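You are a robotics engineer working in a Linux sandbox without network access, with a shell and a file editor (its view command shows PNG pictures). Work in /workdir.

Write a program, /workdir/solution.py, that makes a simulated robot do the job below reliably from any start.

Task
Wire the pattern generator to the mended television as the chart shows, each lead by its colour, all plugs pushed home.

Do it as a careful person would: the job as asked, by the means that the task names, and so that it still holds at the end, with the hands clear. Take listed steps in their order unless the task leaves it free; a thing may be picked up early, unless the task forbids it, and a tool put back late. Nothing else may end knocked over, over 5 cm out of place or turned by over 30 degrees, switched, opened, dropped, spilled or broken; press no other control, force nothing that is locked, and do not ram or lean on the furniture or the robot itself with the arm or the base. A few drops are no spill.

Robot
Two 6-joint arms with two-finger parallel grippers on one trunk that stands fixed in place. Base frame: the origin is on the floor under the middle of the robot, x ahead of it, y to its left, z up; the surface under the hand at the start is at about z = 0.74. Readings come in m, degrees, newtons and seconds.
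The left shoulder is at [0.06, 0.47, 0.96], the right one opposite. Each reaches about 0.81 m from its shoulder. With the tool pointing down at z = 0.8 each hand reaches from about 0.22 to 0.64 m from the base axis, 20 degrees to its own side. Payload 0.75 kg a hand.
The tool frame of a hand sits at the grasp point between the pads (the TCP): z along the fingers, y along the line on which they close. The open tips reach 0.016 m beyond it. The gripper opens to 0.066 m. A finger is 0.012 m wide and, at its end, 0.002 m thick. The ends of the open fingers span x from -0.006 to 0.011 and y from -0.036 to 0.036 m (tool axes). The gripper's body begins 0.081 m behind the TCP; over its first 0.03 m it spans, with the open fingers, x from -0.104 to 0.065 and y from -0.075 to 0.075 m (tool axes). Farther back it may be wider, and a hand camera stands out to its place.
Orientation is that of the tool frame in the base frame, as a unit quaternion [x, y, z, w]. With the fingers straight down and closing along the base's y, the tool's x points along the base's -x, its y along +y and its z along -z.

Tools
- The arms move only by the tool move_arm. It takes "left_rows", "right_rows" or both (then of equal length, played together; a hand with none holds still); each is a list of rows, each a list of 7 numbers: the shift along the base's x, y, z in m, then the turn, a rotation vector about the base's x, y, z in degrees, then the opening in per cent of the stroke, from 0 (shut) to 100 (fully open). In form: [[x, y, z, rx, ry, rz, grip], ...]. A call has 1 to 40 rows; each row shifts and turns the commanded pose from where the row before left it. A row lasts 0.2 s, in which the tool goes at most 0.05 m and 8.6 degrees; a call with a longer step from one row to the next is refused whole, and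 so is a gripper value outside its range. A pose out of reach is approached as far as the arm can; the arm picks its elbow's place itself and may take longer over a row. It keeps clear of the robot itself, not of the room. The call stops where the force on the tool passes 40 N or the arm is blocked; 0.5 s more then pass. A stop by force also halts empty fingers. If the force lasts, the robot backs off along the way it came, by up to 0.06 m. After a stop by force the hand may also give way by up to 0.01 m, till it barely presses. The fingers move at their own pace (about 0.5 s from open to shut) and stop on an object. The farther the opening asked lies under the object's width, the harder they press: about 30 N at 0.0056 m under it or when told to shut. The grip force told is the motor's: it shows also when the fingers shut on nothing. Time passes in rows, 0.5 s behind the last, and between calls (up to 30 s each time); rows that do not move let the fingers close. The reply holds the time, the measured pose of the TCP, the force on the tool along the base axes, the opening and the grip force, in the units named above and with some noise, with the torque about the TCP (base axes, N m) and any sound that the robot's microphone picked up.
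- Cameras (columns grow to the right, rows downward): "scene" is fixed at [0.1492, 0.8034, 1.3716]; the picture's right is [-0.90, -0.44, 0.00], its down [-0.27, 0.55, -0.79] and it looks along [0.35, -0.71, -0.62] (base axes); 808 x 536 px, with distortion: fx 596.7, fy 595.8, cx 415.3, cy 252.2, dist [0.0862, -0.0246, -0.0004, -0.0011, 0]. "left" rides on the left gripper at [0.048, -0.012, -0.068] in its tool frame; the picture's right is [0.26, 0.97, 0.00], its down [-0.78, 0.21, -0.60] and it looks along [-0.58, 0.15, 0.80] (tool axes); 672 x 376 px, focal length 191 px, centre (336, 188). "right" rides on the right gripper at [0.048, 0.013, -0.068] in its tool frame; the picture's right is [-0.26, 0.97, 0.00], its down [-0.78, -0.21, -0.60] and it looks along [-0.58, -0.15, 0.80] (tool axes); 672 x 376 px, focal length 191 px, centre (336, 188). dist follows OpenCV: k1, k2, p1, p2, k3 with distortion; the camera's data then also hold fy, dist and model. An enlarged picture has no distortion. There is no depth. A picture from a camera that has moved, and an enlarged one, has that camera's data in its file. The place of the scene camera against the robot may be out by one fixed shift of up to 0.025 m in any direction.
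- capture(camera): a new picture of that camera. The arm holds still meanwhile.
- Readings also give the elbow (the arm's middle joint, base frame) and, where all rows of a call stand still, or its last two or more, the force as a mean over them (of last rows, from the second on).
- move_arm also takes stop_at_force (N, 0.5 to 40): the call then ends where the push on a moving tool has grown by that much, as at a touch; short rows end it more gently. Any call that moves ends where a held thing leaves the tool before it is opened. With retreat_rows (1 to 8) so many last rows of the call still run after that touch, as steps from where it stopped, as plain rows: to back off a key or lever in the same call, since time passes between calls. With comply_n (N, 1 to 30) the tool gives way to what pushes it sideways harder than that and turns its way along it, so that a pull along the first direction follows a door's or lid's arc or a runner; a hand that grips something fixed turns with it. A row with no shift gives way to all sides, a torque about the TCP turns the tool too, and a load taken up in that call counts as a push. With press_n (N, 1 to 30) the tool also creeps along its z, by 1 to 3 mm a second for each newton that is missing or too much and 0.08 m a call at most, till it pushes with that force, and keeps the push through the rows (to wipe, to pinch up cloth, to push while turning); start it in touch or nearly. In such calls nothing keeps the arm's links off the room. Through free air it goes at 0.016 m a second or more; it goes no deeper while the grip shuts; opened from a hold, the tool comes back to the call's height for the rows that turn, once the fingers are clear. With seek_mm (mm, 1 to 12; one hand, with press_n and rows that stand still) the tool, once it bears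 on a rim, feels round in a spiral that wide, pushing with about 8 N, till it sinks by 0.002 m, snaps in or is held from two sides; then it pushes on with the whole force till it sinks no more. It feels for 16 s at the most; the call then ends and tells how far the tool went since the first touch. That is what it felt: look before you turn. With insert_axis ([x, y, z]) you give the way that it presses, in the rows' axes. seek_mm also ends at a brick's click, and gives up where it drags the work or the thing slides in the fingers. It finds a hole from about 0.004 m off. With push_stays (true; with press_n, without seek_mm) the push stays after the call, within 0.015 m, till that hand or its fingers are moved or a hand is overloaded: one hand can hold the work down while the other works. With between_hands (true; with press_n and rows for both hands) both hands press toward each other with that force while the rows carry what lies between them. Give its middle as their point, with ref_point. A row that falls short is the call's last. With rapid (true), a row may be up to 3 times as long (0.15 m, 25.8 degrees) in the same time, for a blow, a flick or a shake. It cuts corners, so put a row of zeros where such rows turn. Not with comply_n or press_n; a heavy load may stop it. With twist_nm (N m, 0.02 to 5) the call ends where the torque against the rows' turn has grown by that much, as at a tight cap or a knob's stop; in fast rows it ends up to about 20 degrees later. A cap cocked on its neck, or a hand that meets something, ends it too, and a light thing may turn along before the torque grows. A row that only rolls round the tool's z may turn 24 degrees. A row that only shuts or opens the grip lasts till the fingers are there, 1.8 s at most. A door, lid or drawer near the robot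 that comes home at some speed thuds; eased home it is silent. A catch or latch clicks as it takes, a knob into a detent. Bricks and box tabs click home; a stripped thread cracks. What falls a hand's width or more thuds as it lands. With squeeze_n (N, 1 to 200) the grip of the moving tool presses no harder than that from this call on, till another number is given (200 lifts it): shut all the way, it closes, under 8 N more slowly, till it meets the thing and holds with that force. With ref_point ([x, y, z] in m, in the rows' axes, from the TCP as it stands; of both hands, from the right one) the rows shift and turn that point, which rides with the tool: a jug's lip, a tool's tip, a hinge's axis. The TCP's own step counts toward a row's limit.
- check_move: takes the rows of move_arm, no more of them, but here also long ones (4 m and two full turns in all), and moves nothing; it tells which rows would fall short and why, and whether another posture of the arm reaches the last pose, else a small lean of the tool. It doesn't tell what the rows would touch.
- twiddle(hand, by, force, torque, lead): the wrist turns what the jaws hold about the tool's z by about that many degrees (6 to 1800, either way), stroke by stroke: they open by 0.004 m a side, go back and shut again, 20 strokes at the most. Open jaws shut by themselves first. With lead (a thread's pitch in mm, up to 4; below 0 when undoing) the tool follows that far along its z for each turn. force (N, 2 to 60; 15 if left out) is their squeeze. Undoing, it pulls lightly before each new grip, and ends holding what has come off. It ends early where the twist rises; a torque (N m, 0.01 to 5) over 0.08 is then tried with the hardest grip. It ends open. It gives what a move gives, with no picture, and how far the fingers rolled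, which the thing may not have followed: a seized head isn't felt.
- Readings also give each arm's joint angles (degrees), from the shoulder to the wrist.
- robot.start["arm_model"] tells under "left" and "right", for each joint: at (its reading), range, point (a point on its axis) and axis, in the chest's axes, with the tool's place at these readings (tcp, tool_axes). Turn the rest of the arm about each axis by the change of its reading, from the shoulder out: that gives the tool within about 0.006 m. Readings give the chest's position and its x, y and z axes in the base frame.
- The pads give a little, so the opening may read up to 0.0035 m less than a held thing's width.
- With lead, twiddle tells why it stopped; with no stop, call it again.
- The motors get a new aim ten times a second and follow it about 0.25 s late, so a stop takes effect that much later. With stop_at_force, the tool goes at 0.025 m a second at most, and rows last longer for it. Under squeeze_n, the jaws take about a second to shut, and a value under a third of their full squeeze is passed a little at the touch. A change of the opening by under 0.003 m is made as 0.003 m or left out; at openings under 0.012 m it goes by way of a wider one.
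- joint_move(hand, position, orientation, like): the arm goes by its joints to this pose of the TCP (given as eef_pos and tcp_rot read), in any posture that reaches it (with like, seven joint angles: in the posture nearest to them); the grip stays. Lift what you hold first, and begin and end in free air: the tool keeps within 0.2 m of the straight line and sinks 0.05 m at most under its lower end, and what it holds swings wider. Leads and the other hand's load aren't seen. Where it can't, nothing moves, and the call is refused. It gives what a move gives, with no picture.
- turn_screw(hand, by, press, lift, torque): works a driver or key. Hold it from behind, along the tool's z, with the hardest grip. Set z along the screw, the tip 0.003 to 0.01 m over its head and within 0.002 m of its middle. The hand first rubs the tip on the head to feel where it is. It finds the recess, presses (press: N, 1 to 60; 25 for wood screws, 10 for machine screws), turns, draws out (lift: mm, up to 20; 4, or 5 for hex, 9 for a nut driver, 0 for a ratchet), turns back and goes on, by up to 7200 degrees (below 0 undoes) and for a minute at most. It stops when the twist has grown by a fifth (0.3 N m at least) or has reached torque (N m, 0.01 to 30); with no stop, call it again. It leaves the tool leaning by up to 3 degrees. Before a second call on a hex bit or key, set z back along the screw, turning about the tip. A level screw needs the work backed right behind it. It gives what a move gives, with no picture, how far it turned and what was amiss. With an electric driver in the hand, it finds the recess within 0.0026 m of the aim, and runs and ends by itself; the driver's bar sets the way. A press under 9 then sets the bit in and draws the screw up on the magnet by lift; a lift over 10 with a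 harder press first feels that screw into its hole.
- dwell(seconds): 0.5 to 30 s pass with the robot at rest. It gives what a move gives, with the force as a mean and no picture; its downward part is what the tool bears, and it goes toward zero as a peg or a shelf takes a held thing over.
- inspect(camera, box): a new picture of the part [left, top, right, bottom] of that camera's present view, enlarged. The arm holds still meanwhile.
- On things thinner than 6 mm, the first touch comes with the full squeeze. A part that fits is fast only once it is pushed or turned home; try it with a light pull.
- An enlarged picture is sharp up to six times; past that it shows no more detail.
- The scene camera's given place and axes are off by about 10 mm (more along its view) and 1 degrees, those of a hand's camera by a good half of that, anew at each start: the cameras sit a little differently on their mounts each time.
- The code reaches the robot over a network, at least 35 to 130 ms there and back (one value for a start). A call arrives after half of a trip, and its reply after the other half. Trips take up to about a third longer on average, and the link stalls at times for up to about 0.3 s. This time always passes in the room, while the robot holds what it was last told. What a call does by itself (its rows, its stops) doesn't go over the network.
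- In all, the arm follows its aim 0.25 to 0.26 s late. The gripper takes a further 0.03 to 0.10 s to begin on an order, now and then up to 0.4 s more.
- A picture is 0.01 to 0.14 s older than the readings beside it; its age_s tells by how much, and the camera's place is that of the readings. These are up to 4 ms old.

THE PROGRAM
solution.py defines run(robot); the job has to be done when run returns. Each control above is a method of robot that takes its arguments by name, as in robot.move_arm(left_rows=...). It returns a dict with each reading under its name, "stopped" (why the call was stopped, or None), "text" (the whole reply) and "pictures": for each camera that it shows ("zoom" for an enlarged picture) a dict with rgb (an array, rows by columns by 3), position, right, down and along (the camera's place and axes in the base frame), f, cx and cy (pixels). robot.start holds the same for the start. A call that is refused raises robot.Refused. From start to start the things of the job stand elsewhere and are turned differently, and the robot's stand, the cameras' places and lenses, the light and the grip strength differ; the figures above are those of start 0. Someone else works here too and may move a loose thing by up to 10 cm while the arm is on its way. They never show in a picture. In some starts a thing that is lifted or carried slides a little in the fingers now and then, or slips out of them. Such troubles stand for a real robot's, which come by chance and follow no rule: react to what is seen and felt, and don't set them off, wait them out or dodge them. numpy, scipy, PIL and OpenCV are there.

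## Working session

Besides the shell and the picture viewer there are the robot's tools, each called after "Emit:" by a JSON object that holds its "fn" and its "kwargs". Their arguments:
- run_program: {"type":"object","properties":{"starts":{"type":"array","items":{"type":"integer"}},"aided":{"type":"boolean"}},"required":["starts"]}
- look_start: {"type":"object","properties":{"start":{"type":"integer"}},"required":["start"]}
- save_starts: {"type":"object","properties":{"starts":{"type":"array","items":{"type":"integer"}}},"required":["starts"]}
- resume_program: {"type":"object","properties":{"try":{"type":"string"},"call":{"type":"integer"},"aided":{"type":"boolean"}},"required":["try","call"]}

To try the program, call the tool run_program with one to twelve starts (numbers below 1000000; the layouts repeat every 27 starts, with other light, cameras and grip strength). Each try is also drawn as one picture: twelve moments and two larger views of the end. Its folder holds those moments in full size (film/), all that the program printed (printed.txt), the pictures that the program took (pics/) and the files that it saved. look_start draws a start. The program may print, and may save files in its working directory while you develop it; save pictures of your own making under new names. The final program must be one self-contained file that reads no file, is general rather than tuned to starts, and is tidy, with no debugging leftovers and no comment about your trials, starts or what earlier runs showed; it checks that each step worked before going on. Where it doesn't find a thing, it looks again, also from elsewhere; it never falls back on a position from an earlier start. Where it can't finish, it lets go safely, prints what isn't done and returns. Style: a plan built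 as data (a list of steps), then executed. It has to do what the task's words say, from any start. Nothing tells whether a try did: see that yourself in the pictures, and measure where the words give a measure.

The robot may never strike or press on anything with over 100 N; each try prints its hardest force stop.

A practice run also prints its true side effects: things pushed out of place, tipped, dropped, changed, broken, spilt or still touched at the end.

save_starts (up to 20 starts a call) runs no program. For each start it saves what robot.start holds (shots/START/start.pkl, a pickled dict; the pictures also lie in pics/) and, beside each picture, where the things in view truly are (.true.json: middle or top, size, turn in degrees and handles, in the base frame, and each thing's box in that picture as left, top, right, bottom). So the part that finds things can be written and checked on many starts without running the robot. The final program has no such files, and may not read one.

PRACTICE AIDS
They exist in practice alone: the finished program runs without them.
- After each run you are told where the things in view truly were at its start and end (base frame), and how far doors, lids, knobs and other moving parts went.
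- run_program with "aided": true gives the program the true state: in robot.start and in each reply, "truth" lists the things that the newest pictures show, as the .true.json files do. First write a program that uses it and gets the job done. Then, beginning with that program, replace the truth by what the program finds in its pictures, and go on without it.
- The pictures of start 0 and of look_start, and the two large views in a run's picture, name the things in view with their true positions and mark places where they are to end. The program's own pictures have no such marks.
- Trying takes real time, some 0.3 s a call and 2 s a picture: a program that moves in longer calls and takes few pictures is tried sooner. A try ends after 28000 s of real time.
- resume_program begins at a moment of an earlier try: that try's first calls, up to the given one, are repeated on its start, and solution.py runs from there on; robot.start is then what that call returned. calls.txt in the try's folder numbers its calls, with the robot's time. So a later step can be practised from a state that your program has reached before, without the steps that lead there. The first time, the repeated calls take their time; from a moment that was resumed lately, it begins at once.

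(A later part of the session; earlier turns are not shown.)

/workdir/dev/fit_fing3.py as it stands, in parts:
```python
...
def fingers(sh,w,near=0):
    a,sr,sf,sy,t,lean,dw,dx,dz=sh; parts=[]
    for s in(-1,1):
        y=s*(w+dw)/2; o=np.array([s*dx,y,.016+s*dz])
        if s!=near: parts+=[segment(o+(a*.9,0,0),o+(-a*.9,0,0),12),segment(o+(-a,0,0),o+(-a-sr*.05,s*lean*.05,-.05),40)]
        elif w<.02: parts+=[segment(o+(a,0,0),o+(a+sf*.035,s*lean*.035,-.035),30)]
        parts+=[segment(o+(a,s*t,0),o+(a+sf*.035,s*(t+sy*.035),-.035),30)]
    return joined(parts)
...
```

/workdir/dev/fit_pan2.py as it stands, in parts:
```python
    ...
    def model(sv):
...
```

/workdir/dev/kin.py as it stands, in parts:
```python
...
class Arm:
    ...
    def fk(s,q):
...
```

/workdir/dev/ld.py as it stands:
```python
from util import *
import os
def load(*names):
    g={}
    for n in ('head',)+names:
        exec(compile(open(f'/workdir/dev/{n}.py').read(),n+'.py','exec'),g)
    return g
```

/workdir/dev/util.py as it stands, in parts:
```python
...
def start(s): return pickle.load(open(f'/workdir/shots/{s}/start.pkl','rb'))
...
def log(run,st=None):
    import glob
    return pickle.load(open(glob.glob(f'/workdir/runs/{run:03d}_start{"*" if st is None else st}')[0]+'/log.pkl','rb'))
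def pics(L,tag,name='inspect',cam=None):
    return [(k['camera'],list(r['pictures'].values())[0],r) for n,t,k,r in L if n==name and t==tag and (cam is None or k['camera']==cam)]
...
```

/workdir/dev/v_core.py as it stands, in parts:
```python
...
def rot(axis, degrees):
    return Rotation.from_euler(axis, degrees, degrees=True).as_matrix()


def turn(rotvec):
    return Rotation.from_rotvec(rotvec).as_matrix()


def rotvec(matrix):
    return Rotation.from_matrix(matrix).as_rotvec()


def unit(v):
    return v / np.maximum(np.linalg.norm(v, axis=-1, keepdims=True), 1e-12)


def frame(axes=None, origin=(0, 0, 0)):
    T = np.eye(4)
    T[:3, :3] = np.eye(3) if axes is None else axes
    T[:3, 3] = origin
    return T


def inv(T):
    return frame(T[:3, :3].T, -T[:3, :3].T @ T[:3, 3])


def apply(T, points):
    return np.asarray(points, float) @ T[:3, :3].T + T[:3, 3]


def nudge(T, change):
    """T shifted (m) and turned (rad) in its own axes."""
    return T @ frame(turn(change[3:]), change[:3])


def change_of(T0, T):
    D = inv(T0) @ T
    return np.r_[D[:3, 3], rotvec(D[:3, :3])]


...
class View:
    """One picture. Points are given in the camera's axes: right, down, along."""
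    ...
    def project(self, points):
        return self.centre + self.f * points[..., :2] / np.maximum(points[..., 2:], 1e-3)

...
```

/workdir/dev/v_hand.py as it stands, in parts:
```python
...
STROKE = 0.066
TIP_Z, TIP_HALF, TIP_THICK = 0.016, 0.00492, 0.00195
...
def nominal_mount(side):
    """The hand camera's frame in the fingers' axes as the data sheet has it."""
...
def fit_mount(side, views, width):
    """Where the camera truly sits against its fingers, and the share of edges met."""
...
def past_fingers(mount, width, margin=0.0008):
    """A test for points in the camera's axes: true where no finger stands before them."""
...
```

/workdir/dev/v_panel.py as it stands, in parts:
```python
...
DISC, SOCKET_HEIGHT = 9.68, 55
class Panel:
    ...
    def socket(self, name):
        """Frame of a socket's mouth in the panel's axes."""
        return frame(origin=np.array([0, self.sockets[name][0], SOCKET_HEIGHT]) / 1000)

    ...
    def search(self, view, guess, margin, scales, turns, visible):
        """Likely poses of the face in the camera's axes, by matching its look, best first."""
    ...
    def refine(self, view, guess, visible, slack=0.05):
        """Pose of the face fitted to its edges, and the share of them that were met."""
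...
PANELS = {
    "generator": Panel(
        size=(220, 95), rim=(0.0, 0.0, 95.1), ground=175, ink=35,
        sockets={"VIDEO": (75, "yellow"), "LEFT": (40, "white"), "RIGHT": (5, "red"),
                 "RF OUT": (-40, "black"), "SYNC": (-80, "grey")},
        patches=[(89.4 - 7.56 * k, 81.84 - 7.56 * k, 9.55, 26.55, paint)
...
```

View /tmp/a.png

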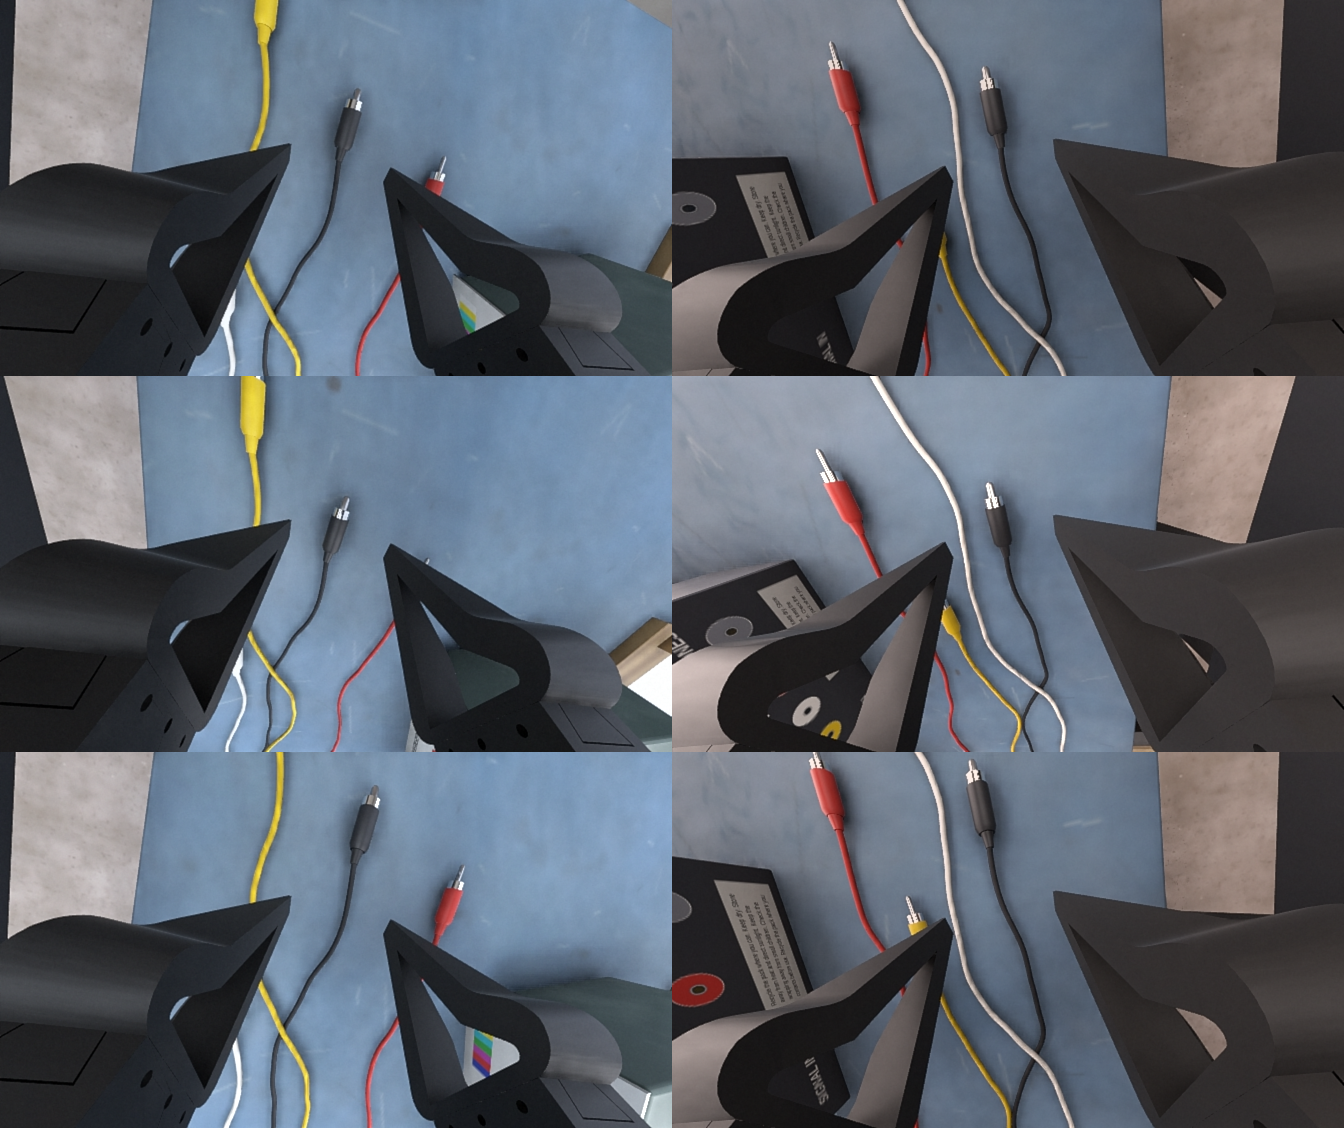

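View /workdir/start0/pics/000_scene.png

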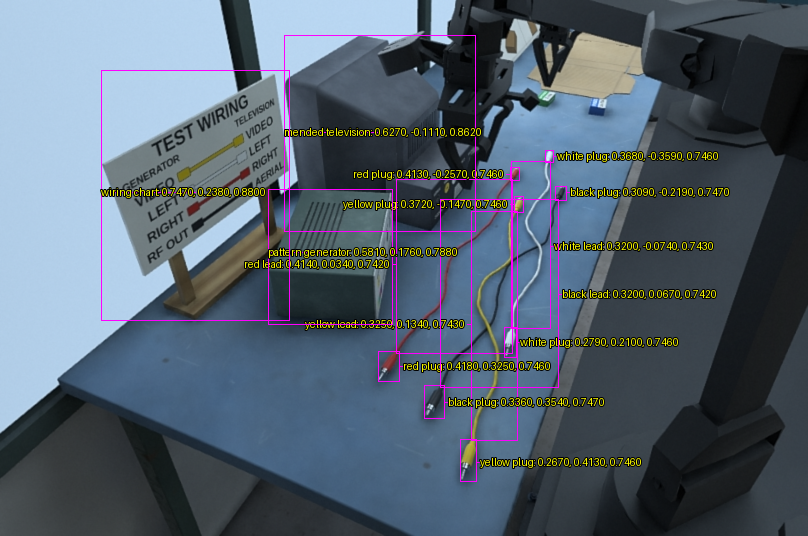

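```bash
cd /workdir; df -h . | tail -1; du -sh runs/*; ls runs/006_start0 runs/006_start0/pics | head -40; head -5 runs/006_start0/calls.txt | cut -c1-200; cd dev; python - <<'E'
from util import *
from kin import *
s=start(9)
for k,v in s['arm_model']['left'].items(): print(k,v)
print([k for k in s])
L=log(6,0)
s=start(0)
for h in('left','right'):
    a=Arm(s['arm_model'][h]);E=[]
    for n,t,k,r in L:
        if n=='move_arm':
            p,R,_,_=a.fk(np.array(r[h+'_joint angles']))
            E.append(np.r_[(p-r[h+'_eef_pos'])*1e3,np.degrees(Rot.from_matrix(R@Rot.from_quat(r[h+'_tcp_rot']).as_matrix().T).as_rotvec())])
    print(np.array(E).std(0),np.array(E).mean(0))
print(L[0][3]['text']); print({k:(v if k!='rgb' else 0) for k,v in pics(L,'gen')[0][1].items()})
E
```

```text
/dev/vda        252G  1.9G   80G   3% /
21M	runs/003_start0
31M	runs/004_start0
73M	runs/005_start0
75M	runs/005_start9
67M	runs/006_start0
66M	runs/006_start20
72M	runs/006_start5
5.4M	runs/007_start9
runs/006_start0:
calls.txt
film
film.png
log.pkl
pics
printed.txt
solution.py

runs/006_start0/pics:
000_left.json
000_left.png
000_right.json
000_right.png
000_scene.json
000_scene.png
002_left.json
002_left.png
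003_zoom.json
003_zoom.png
004_right.json
004_right.png
005_zoom.json
005_zoom.png
008_left.json
008_left.png
009_zoom.json
009_zoom.png
010_right.json
010_right.png
011_zoom.json
011_zoom.png
013_left.json
013_left.png
014_zoom.json
014_zoom.png
015_right.json
015_right.png
016_zoom.json
016_zoom.png
1 3.4 s move_arm
2 3.5 s capture
3 3.5 s inspect
4 3.6 s capture
5 3.7 s inspect
at [60.23, 13.76, 0.0, 69.79, 0.03, 97.4, 59.97]
range [[-175.0, 175.0], [-104.0, 70.0], [0.0, 0.0], [2.0, 178.0], [-175.0, 175.0], [-105.0, 126.0], [-175.0, 175.0]]
point [[0.06, 0.47, -0.048], [0.06, 0.47, 0.0], [0.06, 0.47, 0.0], [0.1241, 0.3579, 0.2772], [0.2228, 0.1854, 0.2997], [0.2722, 0.0991, 0.3109], [0.2713, 0.1006, 0.2062]]
axis [[0.0, 0.0, -1.0], [0.868, 0.4966, 0.0], [0.0, 0.0, 0.0], [0.868, 0.4966, 0.0], [-0.4934, 0.8625, -0.1124], [0.868, 0.4965, -0.0005], [0.0087, -0.0142, 0.9999]]
slides [False, False, False, False, False, False, False]
tcp [0.2705, 0.1019, 0.1112]
tool_axes [[-1.0, 0.0037, 0.0079], [0.0038, 0.9999, 0.0141], [-0.0079, 0.0142, -0.9999]]
['stopped', 'text', 't', 'left_eef_pos', 'left_tcp_rot', 'left_ft_force', 'left_ft_torque', 'left_grip_width', 'left_finger_force', 'left_joint angles', 'left_elbow', 'right_eef_pos', 'right_tcp_rot', 'right_ft_force', 'right_ft_torque', 'right_grip_width', 'right_finger_force', 'right_joint angles', 'right_elbow', 'chest position', 'chest axes', 'pictures', 'arm_model']
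[0.2396 0.2678 0.2123 0.0648 0.0639 0.054 ] [ 0.0914  0.0551  0.0534  0.0151 -0.0027  0.0337]
[0.2522 0.2704 0.3275 0.0543 0.0547 0.0619] [ 0.0655  0.0526 -0.057  -0.0024 -0.0161 -0.02  ]
t: 3.4
left_eef_pos: [0.3299, 0.2497, 0.8853]
left_tcp_rot: [0.703, 0.706, 0.052, -0.063]
left_ft_force: [-0.6, 0.4, 3.5]
left_ft_torque: [0.14, 0.21, 0.1]
left_grip_width: 0.066
left_finger_force: 0.1
left_joint angles: [42.8, 11.5, 0.0, 110.6, -6.8, 65.1, -43.7]
left_elbow: [0.147, 0.3899, 1.242]
right_eef_pos: [0.3286, -0.4003, 0.8837]
right_tcp_rot: [-0.704, 0.705, -0.045, -0.075]
right_ft_force: [7.0, 2.3, -2.1]
right_ft_torque: [-0.02, 0.24, -0.03]
right_grip_width: 0.066
right_finger_force: 0.0
right_joint angles: [20.6, -0.7, 0.0, 127.7, -9.7, 59.1, -63.9]
right_elbow: [0.112, -0.45, 1.2611]
left joints allow a turn about the tool's z of: [130.0, -220.0]
right joints allow a turn about the tool's z of: [240.0, -110.0]
chest position: [-0.0, -0.0001, 0.96]
chest axes: [[1.0, 0.0, 0.0], [0.0, 1.0, 0.0], [0.0, 0.0, 1.0]]
{'position': array([0.3268, 0.1734, 0.8825]), 'right': array([0.9925, 0.0753, 0.0966]), 'down': array([ 0.0647, -0.9919,  0.1088]), 'along': array([ 0.104 , -0.1017, -0.9893]), 'f': 336.5, 'cx': 78.9, 'cy': 114.7, 'age_s': 0.043, 'rgb': 0}
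```

```bash
cd /workdir/dev; python - <<'E'
from util import *
for s in range(27):
    S=start(s)
    print(s,[(h,S['pictures'][h]['f'],S['pictures'][h]['cx'],S['pictures'][h]['cy'],'dist' in S['pictures'][h],S['pictures'][h]['rgb'].shape[:2]) for h in('left','right')],S['left_eef_pos'],S['right_eef_pos'],S['chest position'],S['arm_model']['left']['point'][1])
E
cat e4.py; ls /workdir /workdir/shots/0
```

```text
0 [('left', 190.6, 336.0, 188.0, False, (376, 672)), ('right', 190.6, 336.0, 188.0, False, (376, 672))] [0.3528, 0.2239, 1.0267] [0.3395, -0.0959, 1.0376] [-0.0, -0.0001, 0.96] [0.06, 0.47, 0.0]
1 [('left', 190.6, 336.0, 188.0, False, (376, 672)), ('right', 190.6, 336.0, 188.0, False, (376, 672))] [0.3426, 0.0824, 0.9922] [0.3218, -0.1449, 1.0549] [0.0001, 0.0001, 0.96] [0.06, 0.47, 0.0]
2 [('left', 190.6, 336.0, 188.0, False, (376, 672)), ('right', 190.6, 336.0, 188.0, False, (376, 672))] [0.3492, 0.0431, 1.0302] [0.4191, -0.377, 1.0361] [-0.0, 0.0, 0.9599] [0.06, 0.47, 0.0]
3 [('left', 190.6, 336.0, 188.0, False, (376, 672)), ('right', 190.6, 336.0, 188.0, False, (376, 672))] [0.3129, 0.1642, 1.0693] [0.3288, -0.127, 1.0375] [0.0001, -0.0, 0.9599] [0.06, 0.47, 0.0]
4 [('left', 190.6, 336.0, 188.0, False, (376, 672)), ('right', 190.6, 336.0, 188.0, False, (376, 672))] [0.3115, 0.1671, 1.089] [0.3713, -0.1895, 1.0152] [0.0001, 0.0001, 0.9598] [0.06, 0.47, 0.0]
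5 [('left', 190.6, 336.0, 188.0, False, (376, 672)), ('right', 190.6, 336.0, 188.0, False, (376, 672))] [0.3802, 0.2695, 1.0349] [0.2787, -0.0744, 1.07] [0.0, -0.0001, 0.96] [0.06, 0.47, 0.0]
6 [('left', 190.6, 336.0, 188.0, False, (376, 672)), ('right', 190.6, 336.0, 188.0, False, (376, 672))] [0.2852, 0.0471, 1.0754] [0.4048, -0.2784, 1.0349] [0.0001, 0.0001, 0.9599] [0.06, 0.47, 0.0]
7 [('left', 190.6, 336.0, 188.0, False, (376, 672)), ('right', 190.6, 336.0, 188.0, False, (376, 672))] [0.3346, 0.1115, 1.0233] [0.3717, -0.1897, 1.0149] [-0.0002, -0.0001, 0.9599] [0.06, 0.47, 0.0]
8 [('left', 190.6, 336.0, 188.0, False, (376, 672)), ('right', 190.6, 336.0, 188.0, False, (376, 672))] [0.3247, 0.1379, 0.9933] [0.3102, -0.1687, 1.1032] [-0.0001, -0.0, 0.9601] [0.06, 0.47, 0.0]
9 [('left', 190.6, 336.0, 188.0, False, (376, 672)), ('right', 190.6, 336.0, 188.0, False, (376, 672))] [0.2704, 0.1018, 1.0712] [0.3518, -0.2249, 1.0778] [0.0001, 0.0, 0.9598] [0.06, 0.47, 0.0]
10 [('left', 190.6, 336.0, 188.0, False, (376, 672)), ('right', 190.6, 336.0, 188.0, False, (376, 672))] [0.344, 0.0769, 1.0192] [0.4559, -0.3862, 1.0226] [-0.0, 0.0001, 0.9602] [0.06, 0.47, 0.0]
11 [('left', 190.6, 336.0, 188.0, False, (376, 672)), ('right', 190.6, 336.0, 188.0, False, (376, 672))] [0.2711, 0.1009, 1.0696] [0.2926, -0.1983, 1.1167] [-0.0001, -0.0, 0.9599] [0.06, 0.47, 0.0]
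12 [('left', 190.6, 336.0, 188.0, False, (376, 672)), ('right', 190.6, 336.0, 188.0, False, (376, 672))] [0.2773, 0.0802, 1.0502] [0.3019, -0.1839, 1.1124] [0.0001, 0.0001, 0.9602] [0.06, 0.47, 0.0]
13 [('left', 190.6, 336.0, 188.0, False, (376, 672)), ('right', 190.6, 336.0, 188.0, False, (376, 672))] [0.3382, 0.0985, 0.9928] [0.3205, -0.1476, 1.045] [0.0002, -0.0001, 0.96] [0.06, 0.47, 0.0]
14 [('left', 190.6, 336.0, 188.0, False, (376, 672)), ('right', 190.6, 336.0, 188.0, False, (376, 672))] [0.316, 0.159, 1.0921] [0.3094, -0.1699, 1.0782] [-0.0, -0.0001, 0.9598] [0.06, 0.47, 0.0]
15 [('left', 190.6, 336.0, 188.0, False, (376, 672)), ('right', 190.6, 336.0, 188.0, False, (376, 672))] [0.2704, 0.1019, 1.0577] [0.3581, -0.2143, 1.0227] [-0.0, -0.0002, 0.96] [0.06, 0.47, 0.0]
16 [('left', 190.6, 336.0, 188.0, False, (376, 672)), ('right', 190.6, 336.0, 188.0, False, (376, 672))] [0.3312, 0.1232, 1.052] [0.3258, -0.1354, 1.0508] [-0.0001, -0.0001, 0.96] [0.06, 0.47, 0.0]
17 [('left', 190.6, 336.0, 188.0, False, (376, 672)), ('right', 190.6, 336.0, 188.0, False, (376, 672))] [0.3417, 0.0872, 1.0226] [0.3785, -0.1742, 0.9931] [0.0, 0.0001, 0.9602] [0.06, 0.47, 0.0]
18 [('left', 190.6, 336.0, 188.0, False, (376, 672)), ('right', 190.6, 336.0, 188.0, False, (376, 672))] [0.3321, 0.1194, 1.0257] [0.2726, -0.0948, 1.0583] [0.0, -0.0002, 0.96] [0.06, 0.47, 0.0]
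19 [('left', 190.6, 336.0, 188.0, False, (376, 672)), ('right', 190.6, 336.0, 188.0, False, (376, 672))] [0.3514, 0.0237, 0.9909] [0.347, -0.2323, 1.0338] [0.0001, -0.0001, 0.9602] [0.06, 0.47, 0.0]
20 [('left', 190.6, 336.0, 188.0, False, (376, 672)), ('right', 190.6, 336.0, 188.0, False, (376, 672))] [0.3774, 0.1778, 0.9927] [0.3115, -0.1668, 1.0721] [-0.0001, -0.0004, 0.9601] [0.06, 0.47, 0.0]
21 [('left', 190.6, 336.0, 188.0, False, (376, 672)), ('right', 190.6, 336.0, 188.0, False, (376, 672))] [0.3437, 0.0797, 1.0349] [0.3042, -0.18, 1.1125] [0.0, 0.0, 0.9599] [0.06, 0.47, 0.0]
22 [('left', 190.6, 336.0, 188.0, False, (376, 672)), ('right', 190.6, 336.0, 188.0, False, (376, 672))] [0.3721, 0.1889, 1.0202] [0.3406, -0.09, 1.0288] [-0.0, -0.0, 0.96] [0.06, 0.47, 0.0]
23 [('left', 190.6, 336.0, 188.0, False, (376, 672)), ('right', 190.6, 336.0, 188.0, False, (376, 672))] [0.3355, 0.1079, 0.9925] [0.3192, -0.1512, 1.0495] [0.0, 0.0001, 0.9601] [0.06, 0.47, 0.0]
24 [('left', 190.6, 336.0, 188.0, False, (376, 672)), ('right', 190.6, 336.0, 188.0, False, (376, 672))] [0.316, 0.1565, 1.091] [0.3241, -0.1406, 1.0198] [-0.0001, -0.0001, 0.96] [0.06, 0.47, 0.0]
25 [('left', 190.6, 336.0, 188.0, False, (376, 672)), ('right', 190.6, 336.0, 188.0, False, (376, 672))] [0.3514, 0.0162, 0.9914] [0.3249, -0.2637, 1.1059] [0.0001, -0.0001, 0.9598] [0.06, 0.47, 0.0]
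26 [('left', 190.6, 336.0, 188.0, False, (376, 672)), ('right', 190.6, 336.0, 188.0, False, (376, 672))] [0.3265, 0.1344, 0.9935] [0.3322, -0.1186, 1.0284] [-0.0001, 0.0001, 0.9599] [0.06, 0.47, 0.0]
def run(robot):
    b=B(robot); T=truth(robot)
    def zoom(h,P,half,tag):
        R=b.pose(h)
        c=b.call('capture',tag,camera=h)['pictures'][h]; H,W=c['rgb'].shape[:2]
        u,v=proj(c,P); hv=half*H/W
        u=np.clip(u,half,W-half);v=np.clip(v,hv,H-hv)
        b.call('inspect',tag,camera=h,box=[int(u-half),int(v-hv),int(u+half),int(v+hv)])
    try:
        g=T['pattern generator'][0];t=T['mended television'][0]
        gy=g['yaw']+90;ty=t['yaw']+90
        gp=np.r_[g['centre'][:2],.79]-Rz(gy)@[.076,0,0]; tp=np.r_[t['centre'][:2],.79]-Rz(ty)@[.136,0,0]
        L=np.array([.33,.25,.88]);Rr=np.array([.33,-.4,.88])
        b.go('t',left=(L,flip(90,10),100),right=(Rr,flip(-90,10),100))
        for h in('left','right'):
            b.call('capture','fing',camera=h); b.call('inspect','fing',camera=h,box=[216,90,456,224])
        gy_,ty_=gp[1],tp[1]
        for x,y,z,yaw,tl,ro in((.33,-.03,.80,80,30,0),(.30,-.04,.86,70,25,10),(.36,-.02,.82,60,30,-15),(.32,.02,.90,45,30,0),(.33,.1,.92,10,35,0),(.34,.2,.90,-25,35,0),(.34,.15,.84,-15,35,10),(.38,.06,.82,0,35,-20),(.40,0,.81,0,30,0),(.39,-.05,.82,0,30,-20),(.33,0,.98,0,35,0),(.28,0,.94,0,40,0),(.35,.08,.83,20,35,15),(.33,-.03,.80,80,30,0)):
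            dx=min(gp[0],tp[0])-.49
            r=b.go('a',left=(np.array([x+min(dx,0),gy_+y+.03,z]),flip(yaw,tl,ro),30),right=(np.array([x+min(dx,0),ty_-y-.07,z]),flip(-yaw,tl,-ro),30))
            if r['stopped']: print(r['stopped'])
            zoom('left',gp,190,'gen');zoom('right',tp,190,'tv')
    finally: b.save()
/workdir:
dev
pics
runs
shots
solution.py
start0
tab.py

/workdir/shots/0:
pics
start.pkl
```

```bash
cd /workdir/dev; cat > v_arm.py <<'E'
# ---------------------------------------------------------------- arms

JOINTS = [0, 1, 3, 4, 5, 6]
FINGERS = frame(origin=(0.0025, 0, 0.0005))
FRICTION = np.radians([0.12, 0.58, 0.40, 0.12, 0.18, 0.08])
ROW_SHIFT, ROW_TURN = 0.03, np.radians(6.5)


class Trouble(Exception):
    """A step did not work out."""


class Arm:
    """Kinematics of one arm. Angles are in radians; poses are those of the fingers."""

    def __init__(self, model, chest):
        self.at = np.radians(model["at"])[JOINTS]
        self.points = apply(chest, np.array(model["point"])[JOINTS])
        self.axes = unit(np.array(model["axis"], float)[JOINTS] @ chest[:3, :3].T)
        self.tip = chest @ frame(turn(rotvec(np.array(model["tool_axes"]).T)), model["tcp"]) @ FINGERS
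        self.low, self.high = (np.radians(model["range"])[JOINTS] + [0.1, -0.1]).T
        self.low[2:5] = np.maximum(self.low[2:5], np.radians([22, -125, 16]))
        self.high[3] = np.radians(125)
        self.twist = np.zeros((6, 4, 4))
        self.twist[:, :3, :3] = np.cross(np.eye(3), self.axes[:, None])
        self.twist[:, :3, 3] = np.cross(self.points, self.axes)
        self.square = self.twist @ self.twist

    def links(self, q):
        angle = (q - self.at)[:, None, None]
        links = np.eye(4) + np.sin(angle) * self.twist + (1 - np.cos(angle)) * self.square
        for j in range(1, 6):
            links[j] = links[j - 1] @ links[j]
        return links

    def pose(self, q):
        return self.links(q)[5] @ self.tip

    def spread(self, q):
        """The pose, a point on each joint's axis, and the Jacobian."""
        links = self.links(q)
        pose = links[5] @ self.tip
        axes = np.einsum("jab,jb->ja", links[:, :3, :3], self.axes)
        points = np.einsum("jab,jb->ja", links[:, :3, :3], self.points) + links[:, :3, 3]
        return pose, points, np.vstack([np.cross(axes, pose[:3, 3] - points).T, axes.T])

    def nearest(self, pose, q, rounds=25):
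        """Angles for the pose, found from q on, and whether they reach it."""
        weights = np.array([1, 1, 1, 0.2, 0.2, 0.2])
        for _ in range(rounds):
            now, _, J = self.spread(q)
            miss = gap(now, pose) * weights
            if miss @ miss < 1e-10:
                return q, True
            J = J * weights[:, None]
            step = np.linalg.solve(J.T @ J + 1e-5 * np.eye(6), J.T @ miss)
            q = q + step * min(1, 0.5 / np.abs(step).max())
        return q, False

    def solve(self, pose, near=None):
        """Angles for the pose in the everyday posture, well inside the ranges, or None."""
        if near is None:
            out = apply(pose, (0, 0, -0.2)) - self.points[1]
            swing = -np.arctan2(out[1], out[0])
            near = np.array([swing, 0.4, 1.4, 0, 1.0, 0])
            near[5] = rotvec(self.pose(near)[:3, :3].T @ pose[:3, :3])[2] * -1
        q, reached = self.nearest(pose, near)
        if q[4] < 0:
            q = q * [1, 1, 1, 1, -1, 1] + [0, 0, 0, np.pi, 0, np.pi]
        q = (q + np.pi) % (2 * np.pi) - np.pi
        return q if reached and np.all((q > self.low) & (q < self.high)) else None


class Hand:
    """One arm with its gripper and camera. Its angles are the motors' plus learnt offsets."""

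    def __init__(self, robot, side):
        self.robot, self.side = robot, side
        self.sign = 1 if side == "left" else -1
        start = robot.start
        chest = frame(np.array(start["chest axes"], float).T, start["chest position"])
        self.arm = Arm(start["arm_model"][side], chest)
        self.offsets, self.lag = np.zeros(6), np.zeros(6)
        self.mount = nominal_mount(side)
        self.opening = STROKE
        self.note(start)
        self.lens = View(start["pictures"][side])
        self.told_mount = inv(self.arm.pose(self.motors)) @ camera_of(start["pictures"][side])

    def note(self, reply):
        def read(name):
            return np.array(reply[f"{self.side}_{name}"], float)

        told = frame(Rotation.from_quat(read("tcp_rot")).as_matrix(), read("eef_pos")) @ FINGERS
        self.motors = self.arm.nearest(told, np.radians(read("joint angles"))[JOINTS], 3)[0]
        self.width, self.force = float(read("grip_width")), read("ft_force")

    @property
    def q(self):
        return self.motors + self.offsets

    @property
    def pose(self):
        return self.arm.pose(self.q)

    def camera(self, view=None):
        """The camera's frame now, or when it took the view."""
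        return self.arm.pose((view or self).motors + self.offsets) @ self.mount

    # -- pictures

    def look(self, points=None, margin=0.0):
        """The whole picture, or the part of it around these points, enlarged."""
        if points is None:
            picture = self.robot.capture(camera=self.side)["pictures"][self.side]
        else:
            near = apply(inv(self.camera()), points)
            near[:, 2] = np.maximum(near[:, 2], 0.02)
            pixels, rim = self.lens.project(near), margin * self.lens.f / near[:, 2:]
            size = self.lens.size
            low, high = np.clip((pixels - rim).min(0), 0, size), np.clip((pixels + rim).max(0), 0, size)
            half = size / 2 * np.clip(((high - low) / size).max(), 1 / 6, 1)
            middle = np.clip((low + high) / 2, half, size - half)
            box = [int(round(v)) for v in np.r_[middle - half, middle + half]]
            picture = self.robot.inspect(camera=self.side, box=box)["pictures"]["zoom"]
        view = View(picture)
        self.motors = self.arm.nearest(camera_of(picture) @ inv(self.told_mount), self.motors, 3)[0]
        view.motors = self.motors
        view.visible = past_fingers(self.mount, self.width)
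        return view

    # -- moves

    def send(self, rows, **options):
        rows = [[*map(float, row), 100 * self.opening / STROKE] for row in rows]
        reply = self.robot.move_arm(**{f"{self.side}_rows": rows}, **options)
        self.note(reply)
        return reply

    def grip(self, opening, **options):
        self.opening = float(np.clip(opening, 0, STROKE))
        self.send(np.zeros((2, 6)), **options)

    def follow(self, path, **options):
        """Run through these angles, leading each joint by its friction. True unless stopped."""
        for first in range(0, len(path), 38):
            before = q = self.q
            aims = [self.arm.pose(self.motors + self.lag) @ inv(FINGERS)]
            for target in path[first:first + 38]:
                self.lag = np.clip(self.lag + 6 * (target - q), -FRICTION, FRICTION)
                aims.append(self.arm.pose(target - self.offsets + self.lag) @ inv(FINGERS))
                q = target
            rows = []
            for a, b in zip(aims, aims[1:]):
                step = gap(a, b)
                parts = int(max(np.linalg.norm(step[:3]) / 0.049, np.linalg.norm(step[3:]) / 0.148)) + 1
                rows += [np.r_[step[:3], np.degrees(step[3:])] / parts] * parts
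            for part in range(0, len(rows), 40):
                if self.send(rows[part:part + 40], **options)["stopped"]:
                    self.lag = np.zeros(6)
                    return False
            moved = self.q - before
            if len(path) == 1:
                self.lag = np.where(np.abs(moved) > np.radians(0.1), np.sign(moved) * FRICTION,
                                    np.clip(self.lag + q - self.q, -FRICTION, FRICTION))
        return True

    def line(self, pose, start=None, stride=ROW_SHIFT):
        """Angles along the straight way to the pose, or None where the arm can't keep to it."""
        q = self.q if start is None else start
        begin = self.arm.pose(q)
        way = gap(begin, pose)
        count = int(max(np.linalg.norm(way[:3]) / stride, np.linalg.norm(way[3:]) / ROW_TURN)) + 1
        path = []
        for part in np.arange(1, count + 1) / count:
            after, reached = self.arm.nearest(moved_by(begin, way * part), q)
            if not reached or np.abs(after - q).max() > 0.6:
                return None
            path.append(after)
            q = after
        return path

    def swing(self, start, end, stride=ROW_SHIFT):
        """Angles along the even turn of all joints from start to end."""
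        poses = [self.arm.pose(start + (end - start) * part) for part in np.linspace(0, 1, 5)]
        steps = np.array([gap(a, b) for a, b in zip(poses, poses[1:])])
        count = int(4 * max(np.linalg.norm(steps[:, :3], axis=1).max() / stride,
                            np.linalg.norm(steps[:, 3:], axis=1).max() / ROW_TURN)) + 1
        return [start + (end - start) * k / count for k in range(1, count + 1)]

    def slide(self, pose, stride=ROW_SHIFT, **options):
        path = self.line(pose, stride=stride)
        if path is None:
            raise Trouble("the arm can't keep to the straight way")
        return self.follow(path, **options)

    def settle(self, pose, within=0.0006, point=(0, 0, 0), rounds=8):
        """Creep until this point of the hand rests where the pose has it; gives the miss."""
        for _ in range(rounds):
            miss = np.linalg.norm(apply(self.pose, point) - apply(pose, point))
            dev_log("settle", gap(self.pose, pose))  #D
            if miss < within and np.linalg.norm(gap(self.pose, pose)[3:]) < 12 * within:
                return miss
            self.slide(pose)
        dev_log("settle_end", gap(self.pose, pose))  #D
        return np.linalg.norm(apply(self.pose, point) - apply(pose, point))


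def camera_of(picture):
    axes = np.array([picture[name] for name in ("right", "down", "along")], float).T
    return frame(turn(rotvec(axes)), picture["position"])


def reaching(point, heading, tilt, roll=0):
    """Fingers at the point, tilted toward the heading, with the camera on that side."""
    return frame(rot("z", heading) @ rot("x", roll) @ rot("y", -tilt) @ np.diag([1, -1, -1]), point)


# ---------------------------------------------------------------- room to move

def hand_balls(width):
    """Balls (x, y, z, radius) that cover the hand but for its fingertips, in the fingers' axes."""
    balls = [(0.05, 0, -0.07, 0.022), (0.04, 0, -0.1, 0.024), (-0.055, 0, -0.11, 0.024),
             (0, 0, -0.13, 0.042), (0, 0, -0.17, 0.04), (0, 0, -0.205, 0.042)]
    for s in (-1, 1):
        balls += [(-0.088, s * 0.011, z, 0.02) for z in (-0.099, -0.118)]
        balls += [(x, s * y, -0.096, 0.016) for x in (-0.016, 0.016) for y in (0.015, 0.04, 0.061)]
        balls += [(-0.001, s * (width / 2 + 0.003), -0.004, 0.008),
                  (-0.002, s * (width / 2 + 0.007), -0.02, 0.012),
                  (-0.003, s * (width / 2 + 0.007), -0.04, 0.02),
                  (-0.003, s * (width / 2 + 0.005), -0.065, 0.023)]
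    return np.array(balls)


def arm_balls(hand, q, width, extra=()):
    """The balls of hand and forearm in the room."""
    pose, points, _ = hand.arm.spread(q)
    own = np.vstack([hand_balls(width), np.reshape(extra, (-1, 4))])
    forearm = points[4] + (points[3] - points[4]) * np.arange(1, 5)[:, None] / 2
    return np.vstack([np.c_[apply(pose, own[:, :3]), own[:, 3]], np.c_[forearm, [0.04] * 4]])


def room_left(balls, boxes):
    """Least distance between the balls and the boxes (pose, low corner, high corner)."""
    least = np.inf
    for pose, low, high in boxes:
        inside = (balls[:, :3] - pose[:3, 3]) @ pose[:3, :3]
        out = np.maximum(low - inside, inside - high)
        away = np.linalg.norm(np.maximum(out, 0), axis=1) + np.minimum(out.max(1), 0)
        least = min(least, (away - balls[:, 3]).min())
    return least
E
python - <<'E'
import re
s=open('/workdir/dev/v_core.py').read()
s=s.replace('''def change_of(T0, T):
    D = inv(T0) @ T
    return np.r_[D[:3, 3], rotvec(D[:3, :3])]
''','''def gap(a, b):
    """The shift and the turn, in the outer axes, that lead from pose a to pose b."""
    return np.concatenate([b[:3, 3] - a[:3, 3], rotvec(b[:3, :3] @ a[:3, :3].T)])


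def moved_by(T, way):
    """T shifted, and perhaps turned about its own origin, in the outer axes."""
    axes = T[:3, :3] if len(way) == 3 else turn(way[3:]) @ T[:3, :3]
    return frame(axes, T[:3, 3] + way[:3])


def heading_of(T):
    return np.degrees(np.arctan2(T[1, 0], T[0, 0]))
''')
s=s.replace('''def turn(rotvec):
    return Rotation.from_rotvec(rotvec).as_matrix()


def rotvec(matrix):
    return Rotation.from_matrix(matrix).as_rotvec()
''','''def turn(vector):
    return cv2.Rodrigues(np.array(vector, float))[0]


def rotvec(matrix):
    return Rotation.from_matrix(matrix).as_rotvec()
''')
open('/workdir/dev/v_core.py','w').write(s)
E
cat > t_arm.py <<'E'
from ld import *
globals().update(load('v_core','v_panel','v_hand','v_arm'))
import time
class R: start=start(0)
for side in('left','right'):
    h=Hand(R,side);print(np.degrees(h.motors),h.told_mount.round(4))
    rng=np.random.default_rng(0);ok=0;miss=0;t=time.time()
    for i in range(300):
        q=np.radians([h.sign*rng.uniform(-20,80),rng.uniform(-10,60),rng.uniform(30,130),rng.uniform(-70,70),rng.uniform(20,110),rng.uniform(-165,165)])
        T=h.arm.pose(q)
        if T[2,2]>-.6: continue
        r=h.arm.solve(T)
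        if r is not None and abs(r-q).max()<1e-2: ok+=1
        else: miss+=1;print(np.degrees(q).round(),None if r is None else np.degrees(r).round())
    print(ok,miss,time.time()-t)
E
python t_arm.py | tail -40
```

```text
[40.0643  5.2016 89.9491 -0.0419 85.6899 39.9109] [[ 0.257  -0.7761 -0.5759  0.0443]
 [ 0.9664  0.2067  0.1527 -0.0119]
 [ 0.0006 -0.5958  0.8032 -0.068 ]
 [ 0.      0.      0.      1.    ]]
153 0 0.28162670135498047
[53.2609 22.7462 62.7222 -0.0083 95.3798 52.87  ] [[-0.2557 -0.7768 -0.5755  0.045 ]
 [ 0.9668 -0.2042 -0.1539  0.0119]
 [ 0.002  -0.5958  0.8032 -0.0688]
 [ 0.      0.      0.      1.    ]]
153 0 0.34461092948913574
```

```bash
cd /workdir/dev; cat > head.py <<'E'
import cv2
import numpy as np
from scipy.optimize import least_squares
from scipy.spatial.transform import Rotation


def dev_log(*a):  #D
    DEV.append(("note", a))  #D


DEV = []  #D
E
cat > v_bench.py <<'E'
# ---------------------------------------------------------------- the bench

TABLE = 0.74
OUTSIDE = np.eye(4)
ROBOT_BASE = (OUTSIDE, np.array([-0.5, -1, 0]), np.array([0.185, 1, 0.842]))
TABLE_TOP = (OUTSIDE, np.array([0, -2, 0]), np.array([2, 2, TABLE]))


class Device:
    """The generator or the television: its panel, and where that stands once it is seen."""

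    def __init__(self, name, side):
        self.name, self.side, self.panel = name, side, PANELS[name]
        self.pose = None
        self.moves = 0

    def boxes(self):
        if self.pose is None:
            return []
        return [(self.pose, np.array(low) / 1000, np.array(high) / 1000) for low, high in self.panel.bulk]

    def corners(self):
        half, top = self.panel.width / 2000, self.panel.top / 1000
        return np.array([(0, y, z) for y in (half, -half) for z in (0, top)])

    def marks(self):
        return np.vstack([self.corners()] + [self.panel.socket(n)[:3, 3] for n in self.panel.sockets])


def standing(x, y, heading):
    return frame(rot("z", heading), (x, y, TABLE))


def levelled(pose):
    """The panel stood upright on the table, with its sockets where the pose has them."""
    middle = apply(pose, (0, 0, SOCKET_HEIGHT / 1000))
    return standing(middle[0], middle[1], heading_of(pose))


class Bench:
    """The two hands and the two devices: getting about, and knowing where things stand."""

    def __init__(self, robot):
        self.hands = {side: Hand(robot, side) for side in ("left", "right")}
        self.devices = {"generator": Device("generator", "left"),
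                        "television": Device("television", "right")}
        self.sightings = []

    # -- getting about

    def other(self, hand):
        return self.hands["right" if hand.side == "left" else "left"]

    def boxes(self):
        return [ROBOT_BASE] + [box for device in self.devices.values() for box in device.boxes()]

    def room(self, hand, path, width, extra=()):
        """Least distance of the arm from everything but the table, along these angles."""
        balls = np.vstack([arm_balls(hand, q, width, extra) for q in path])
        other = self.other(hand)
        theirs = arm_balls(other, other.q, other.width)
        apart = np.linalg.norm(balls[:, None, :3] - theirs[:, :3], axis=-1) - balls[:, 3:] - theirs[:, 3]
        return min(room_left(balls, self.boxes()), apart.min() - 0.02)

    def route(self, hand, goal, extra=(), margin=0.015):
        """A clear path of angles to the pose, or None."""
        end = hand.arm.solve(goal)
        if end is None:
            return None
        width, begin = max(hand.width, hand.opening), hand.pose

        def clear(path):
            balls = np.vstack([arm_balls(hand, q, width, extra) for q in path])
            return min(self.room(hand, path, width, extra), room_left(balls, [TABLE_TOP]) - 0.012)

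        def raised(pose, height, pull):
            x, _, z = pose[:3, 3]
            return moved_by(pose, (pull * (0.37 - x), 0, max(0, TABLE + height - z)))

        need = min(margin, clear([hand.q]) - 0.002, clear([end]) - 0.002)
        stride = 0.02 if len(extra) else ROW_SHIFT
        best, most = None, min(need, 0.004) - 0.002
        for height, pull in [(0, 0)] + [(h, p) for h in (0.08, 0.12, 0.17, 0.26) for p in (0, 0.5, 1)]:
            out = hand.line(raised(begin, height, pull)) if height else [hand.q]
            back = hand.line(raised(goal, height, pull), end) if height else []
            if out is None or back is None:
                continue
            back = back[::-1] + [end]
            path = (out if height else []) + hand.swing(out[-1], back[0], stride) + back[1:]
            left = clear(path)
            if left >= need:
                return path
            if left > most:
                best, most = path, left
        return best

    def go(self, hand, goal, extra=(), margin=0.015):
        path = self.route(hand, goal, extra, margin)
        if path is None:
            raise Trouble(f"no clear way for the {hand.side} hand")
        if not hand.follow(path):
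            raise Trouble(f"the {hand.side} hand was stopped on its way")

    def can_stand(self, hand, pose, width, margin):
        q = hand.arm.solve(pose)
        return q is not None and self.room(hand, [q], width) >= margin

    def park(self, hand):
        goal = reaching((0.31, hand.sign * 0.5, TABLE + 0.2), hand.sign * 60, 10)
        if np.linalg.norm(hand.pose[:3, 3] - goal[:3, 3]) > 0.05:
            self.go(hand, goal)

    # -- the hand's camera

    def learn_mount(self, hand):
        """Find where the camera sits, from its view of the open fingers over the table."""
        hand.opening = STROKE
        best = None
        for x, y, heading in ((0.33, 0.36, 90), (0.36, 0.44, 70), (0.31, 0.26, 100)):
            self.go(hand, reaching((x, hand.sign * y, TABLE + 0.14), hand.sign * heading, 10))
            tips = apply(hand.pose, [(0, y, TIP_Z) for y in (-STROKE / 2, STROKE / 2)])
            fit = fit_mount(hand.side, [hand.look(), hand.look(tips, 0.026)], hand.width)
            best = fit if best is None or fit[1] > best[1] else best
            if best[1] > 0.85:
                break
        dev_log("mount", hand.side, best)  #D
        if best[1] < 0.6:
            raise Trouble(f"the {hand.side} camera doesn't show its fingers clearly")
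        hand.mount = best[0]

    # -- the devices

    def match(self, hand, device, view, guess, spread):
        """The panel's pose in the camera's axes and the quality of the fit, searched round a guess."""
        margin, scales, turns = {
            "far": ((190, 80), np.exp(np.arange(-0.3, 0.31, 0.075)),
                    [(a, 0, b) for a in (-4, 0, 4) for b in range(-32, 33, 8)]),
            "near": ((44, 36), np.exp(np.arange(-0.15, 0.16, 0.05)),
                     [(a, 0, b) for a in (-3, 0, 3) for b in (-6, 0, 6)]),
            "close": ((16, 16), np.exp([-0.035, 0, 0.035]), [(0, 0, 0)])}[spread]
        found = device.panel.search(view, guess, margin, scales, turns, view.visible)
        slack = 0.01 if spread == "close" else 0.05
        fits = [device.panel.refine(view, pose, view.visible, slack) for score, pose in found[:3]
                if score > 0.3]
        dev_log("match", device.name, spread, found[0][0], [f[1] for f in fits])  #D
        return max(fits, key=lambda fit: fit[1], default=(guess, 0.0))

    def sight(self, hand, device, spread, guess=None):
        """Look at a panel. Gives the view and the panel's pose in its axes, or None."""
        guess = device.pose if guess is None else guess
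        if spread == "far":
            view = hand.look()
            rough, quality = self.match(hand, device, view, inv(hand.camera()) @ guess, spread)
            if quality < 0.45:
                return None
            guess, spread = hand.camera() @ rough, "near"
        view = hand.look(apply(guess, device.corners()), 0.03 if spread == "near" else 0.01)
        seen, quality = self.match(hand, device, view, inv(hand.camera()) @ guess, spread)
        upright = (hand.camera() @ seen)[2, 2] > np.cos(np.radians(12))
        return (view, seen) if quality > 0.68 and upright else None

    def find(self, hand, device):
        """Search for a device from several places."""
        y = {"generator": 0.08, "television": -0.21}[device.name]
        guess = standing(0.5, y, 0) if device.pose is None else device.pose
        for x, aside, height in ((0.32, 0, 0.17), (0.3, 0.08, 0.2), (0.3, -0.08, 0.2), (0.36, 0, 0.25)):
            post = reaching((x, guess[1, 3] + aside, TABLE + height), 0, 36)
            if not self.can_stand(hand, post, hand.width, 0.02):
                continue
            self.go(hand, post)
            sighted = self.sight(hand, device, "far", moved_by(guess, (0, aside, 0)))
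            if sighted:
                device.pose = levelled(hand.camera() @ sighted[1])
                device.moves += 1
                return sighted
        raise Trouble(f"the {device.name} is not to be seen")

    def record(self, hand, device, sighted):
        view, seen = sighted
        marks = device.marks()
        marks = marks[view.inside(view.project(apply(seen, marks)))]
        self.sightings.append((hand, view.motors, (device, device.moves), marks, apply(seen, marks), seen))
        return self.adjust()

    def adjust(self):
        """Fit the joints' offsets and the devices' places to all sightings; gives the miss."""
        hands = list(self.hands.values())
        places = {key: levelled(hand.arm.pose(motors + hand.offsets) @ hand.mount @ seen)
                  for hand, motors, key, _, _, seen in self.sightings}
        spread = np.tile(np.radians([1.2, 1.2, 1.2, 3, 3, 3]), 2)

        def unpack(x):
            poses = {key: nudge(pose, np.r_[dx, dy, 0, 0, 0, spin])
                     for (key, pose), (dx, dy, spin) in zip(places.items(), x[12:].reshape(-1, 3))}
            return dict(zip(hands, x[:12].reshape(2, 6))), poses

        def misses(x):
            offsets, poses = unpack(x)
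            parts = []
            for hand, motors, key, marks, points, _ in self.sightings:
                camera = hand.arm.pose(motors + offsets[hand]) @ hand.mount
                expected = apply(inv(camera) @ poses[key], marks)
                parts.append((unit(expected) - unit(points)).ravel() / 0.004)
            return np.concatenate(parts)

        start = np.r_[hands[0].offsets, hands[1].offsets, np.zeros(3 * len(places))]
        fit = least_squares(lambda x: np.r_[misses(x), x[:12] / spread], start, loss="soft_l1",
                            x_scale=0.01, max_nfev=15)
        offsets, poses = unpack(fit.x)
        for hand in hands:
            hand.offsets = offsets[hand]
        for (device, moves), pose in poses.items():
            if moves == device.moves:
                device.pose = pose
        miss = 0.004 * np.sqrt(np.mean(misses(fit.x) ** 2))
        dev_log("adjust", np.degrees(fit.x[:12]), miss, {k[0].name: p for k, p in poses.items()})  #D
        return miss

    def learn_arm(self, hand):
        """Find how far the joints' readings are out, by viewing the panels in many postures."""
        own, further = sorted(self.devices.values(), key=lambda device: device.side != hand.side)
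        self.record(hand, own, self.find(hand, own))
        s, count = hand.sign, 0
        posts = [(own, -0.17, 0.09, 0.16, -25, 35, 0), (own, -0.16, -0.02, 0.15, 45, 30, 0),
                 (own, -0.13, 0.04, 0.09, 0, 32, -18), (own, -0.15, -0.03, 0.07, 78, 30, 0),
                 (own, -0.12, 0.1, 0.09, -15, 32, 12), (own, -0.14, 0.0, 0.11, 65, 22, -15),
                 (own, -0.1, 0.03, 0.075, 0, 30, 0), (own, -0.16, 0.05, 0.25, 0, 35, 0),
                 (further, -0.17, 0.08, 0.15, -20, 32, -15), (further, -0.14, 0.1, 0.1, -60, 25, 0)]
        for device, x, y, z, heading, tilt, roll in posts:
            if device.pose is None:
                continue
            post = device.pose @ reaching((x, s * y, z), s * heading, tilt, s * roll)
            for raised in (0, 0.03, 0.06):
                post = moved_by(post, (0, 0, raised))
                if self.can_stand(hand, post, hand.width, 0.03 if count < 2 else 0.018):
                    break
            else:
                continue
            self.go(hand, post, margin=0.025)
            sighted = self.sight(hand, device, "near") or self.sight(hand, device, "far")
            if sighted:
                now = hand.camera() @ sighted[1]
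                device.moves += np.linalg.norm((now - device.pose)[:2, 3]) > (0.035 if count < 2 else 0.012)
                self.record(hand, device, sighted)
                count += 1
        if count < 3:
            raise Trouble(f"the {hand.side} camera got too few views of the {own.name}")
E
cat > rec.py <<'E'

import pickle as _pickle, traceback as _tb, time as _time
class _Rec:
    def __init__(s,r): s.r=r; s.start=r.start; s.Refused=r.Refused; s.n=0
    def __getattr__(s,name):
        f=getattr(s.r,name)
        def g(**k):
            r=f(**k); s.n+=1
            q=dict(r); q['pictures']={c:{a:(cv2.imencode('.png',b,[cv2.IMWRITE_PNG_COMPRESSION,1])[1] if a=='rgb' else b) for a,b in p.items()} for c,p in (r.get('pictures') or {}).items()}
            DEV.append(('call',(s.n,name,k,q))); return r
        return g
_run=run
def run(robot):
    DEV.append(('start',robot.start))
    t=_time.process_time()
    try: _run(_Rec(robot))
    except Exception: print(_tb.format_exc()[-900:])
    finally:
        print('cpu',round(_time.process_time()-t))
        _pickle.dump(DEV,open('log.pkl','wb'))
E
cat > e6.py <<'E'
def run(robot):
    b=Bench(robot)
    for h in b.hands.values(): b.learn_mount(h); b.park(h)
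    for h in b.hands.values():
        h.opening=0.03
        b.learn_arm(h)
        h.opening=STROKE
        for x,y,z,hd,tl in((.27,.28,.19,0,22),(.37,.28,.19,0,25),(.27,.02,.19,0,22),(.36,.02,.19,0,25),(.35,.10,.17,90,25),(.35,.27,.17,90,25)):
            y=y if h.sign>0 else -y-.15
            P=reaching((x,y,TABLE+z),h.sign*hd,tl)
            if not b.can_stand(h,P,STROKE,.01): print('skip',h.side,x,y);continue
            b.go(h,P); 
            if hd: h.settle(P,.0004)
            v=h.look(); dev_log('survey',h.side,h.camera(),h.mount,h.width)
        b.park(h)
    for d in b.devices.values(): print(d.name,d.pose[:2,3].round(4),heading_of(d.pose).round(1))
    print([n[1][2].round(4) for n in DEV if n[0]=='note' and n[1][0]=='adjust'][-1],len(b.sightings))
E
cat > mk.sh <<'E'
#!/bin/bash
cd /workdir/dev
P="head.py v_core.py v_panel.py v_hand.py v_arm.py v_bench.py"
for f in v_plug.py v_job.py; do [ -f $f ] && P="$P $f"; done
(for f in $P "$@" rec.py; do cat $f; echo; echo; done) > ../solution.py
python -c "import ast;ast.parse(open('../solution.py').read())"
E
chmod +x mk.sh; ./mk.sh e6.py
```

```text
(no output)
```

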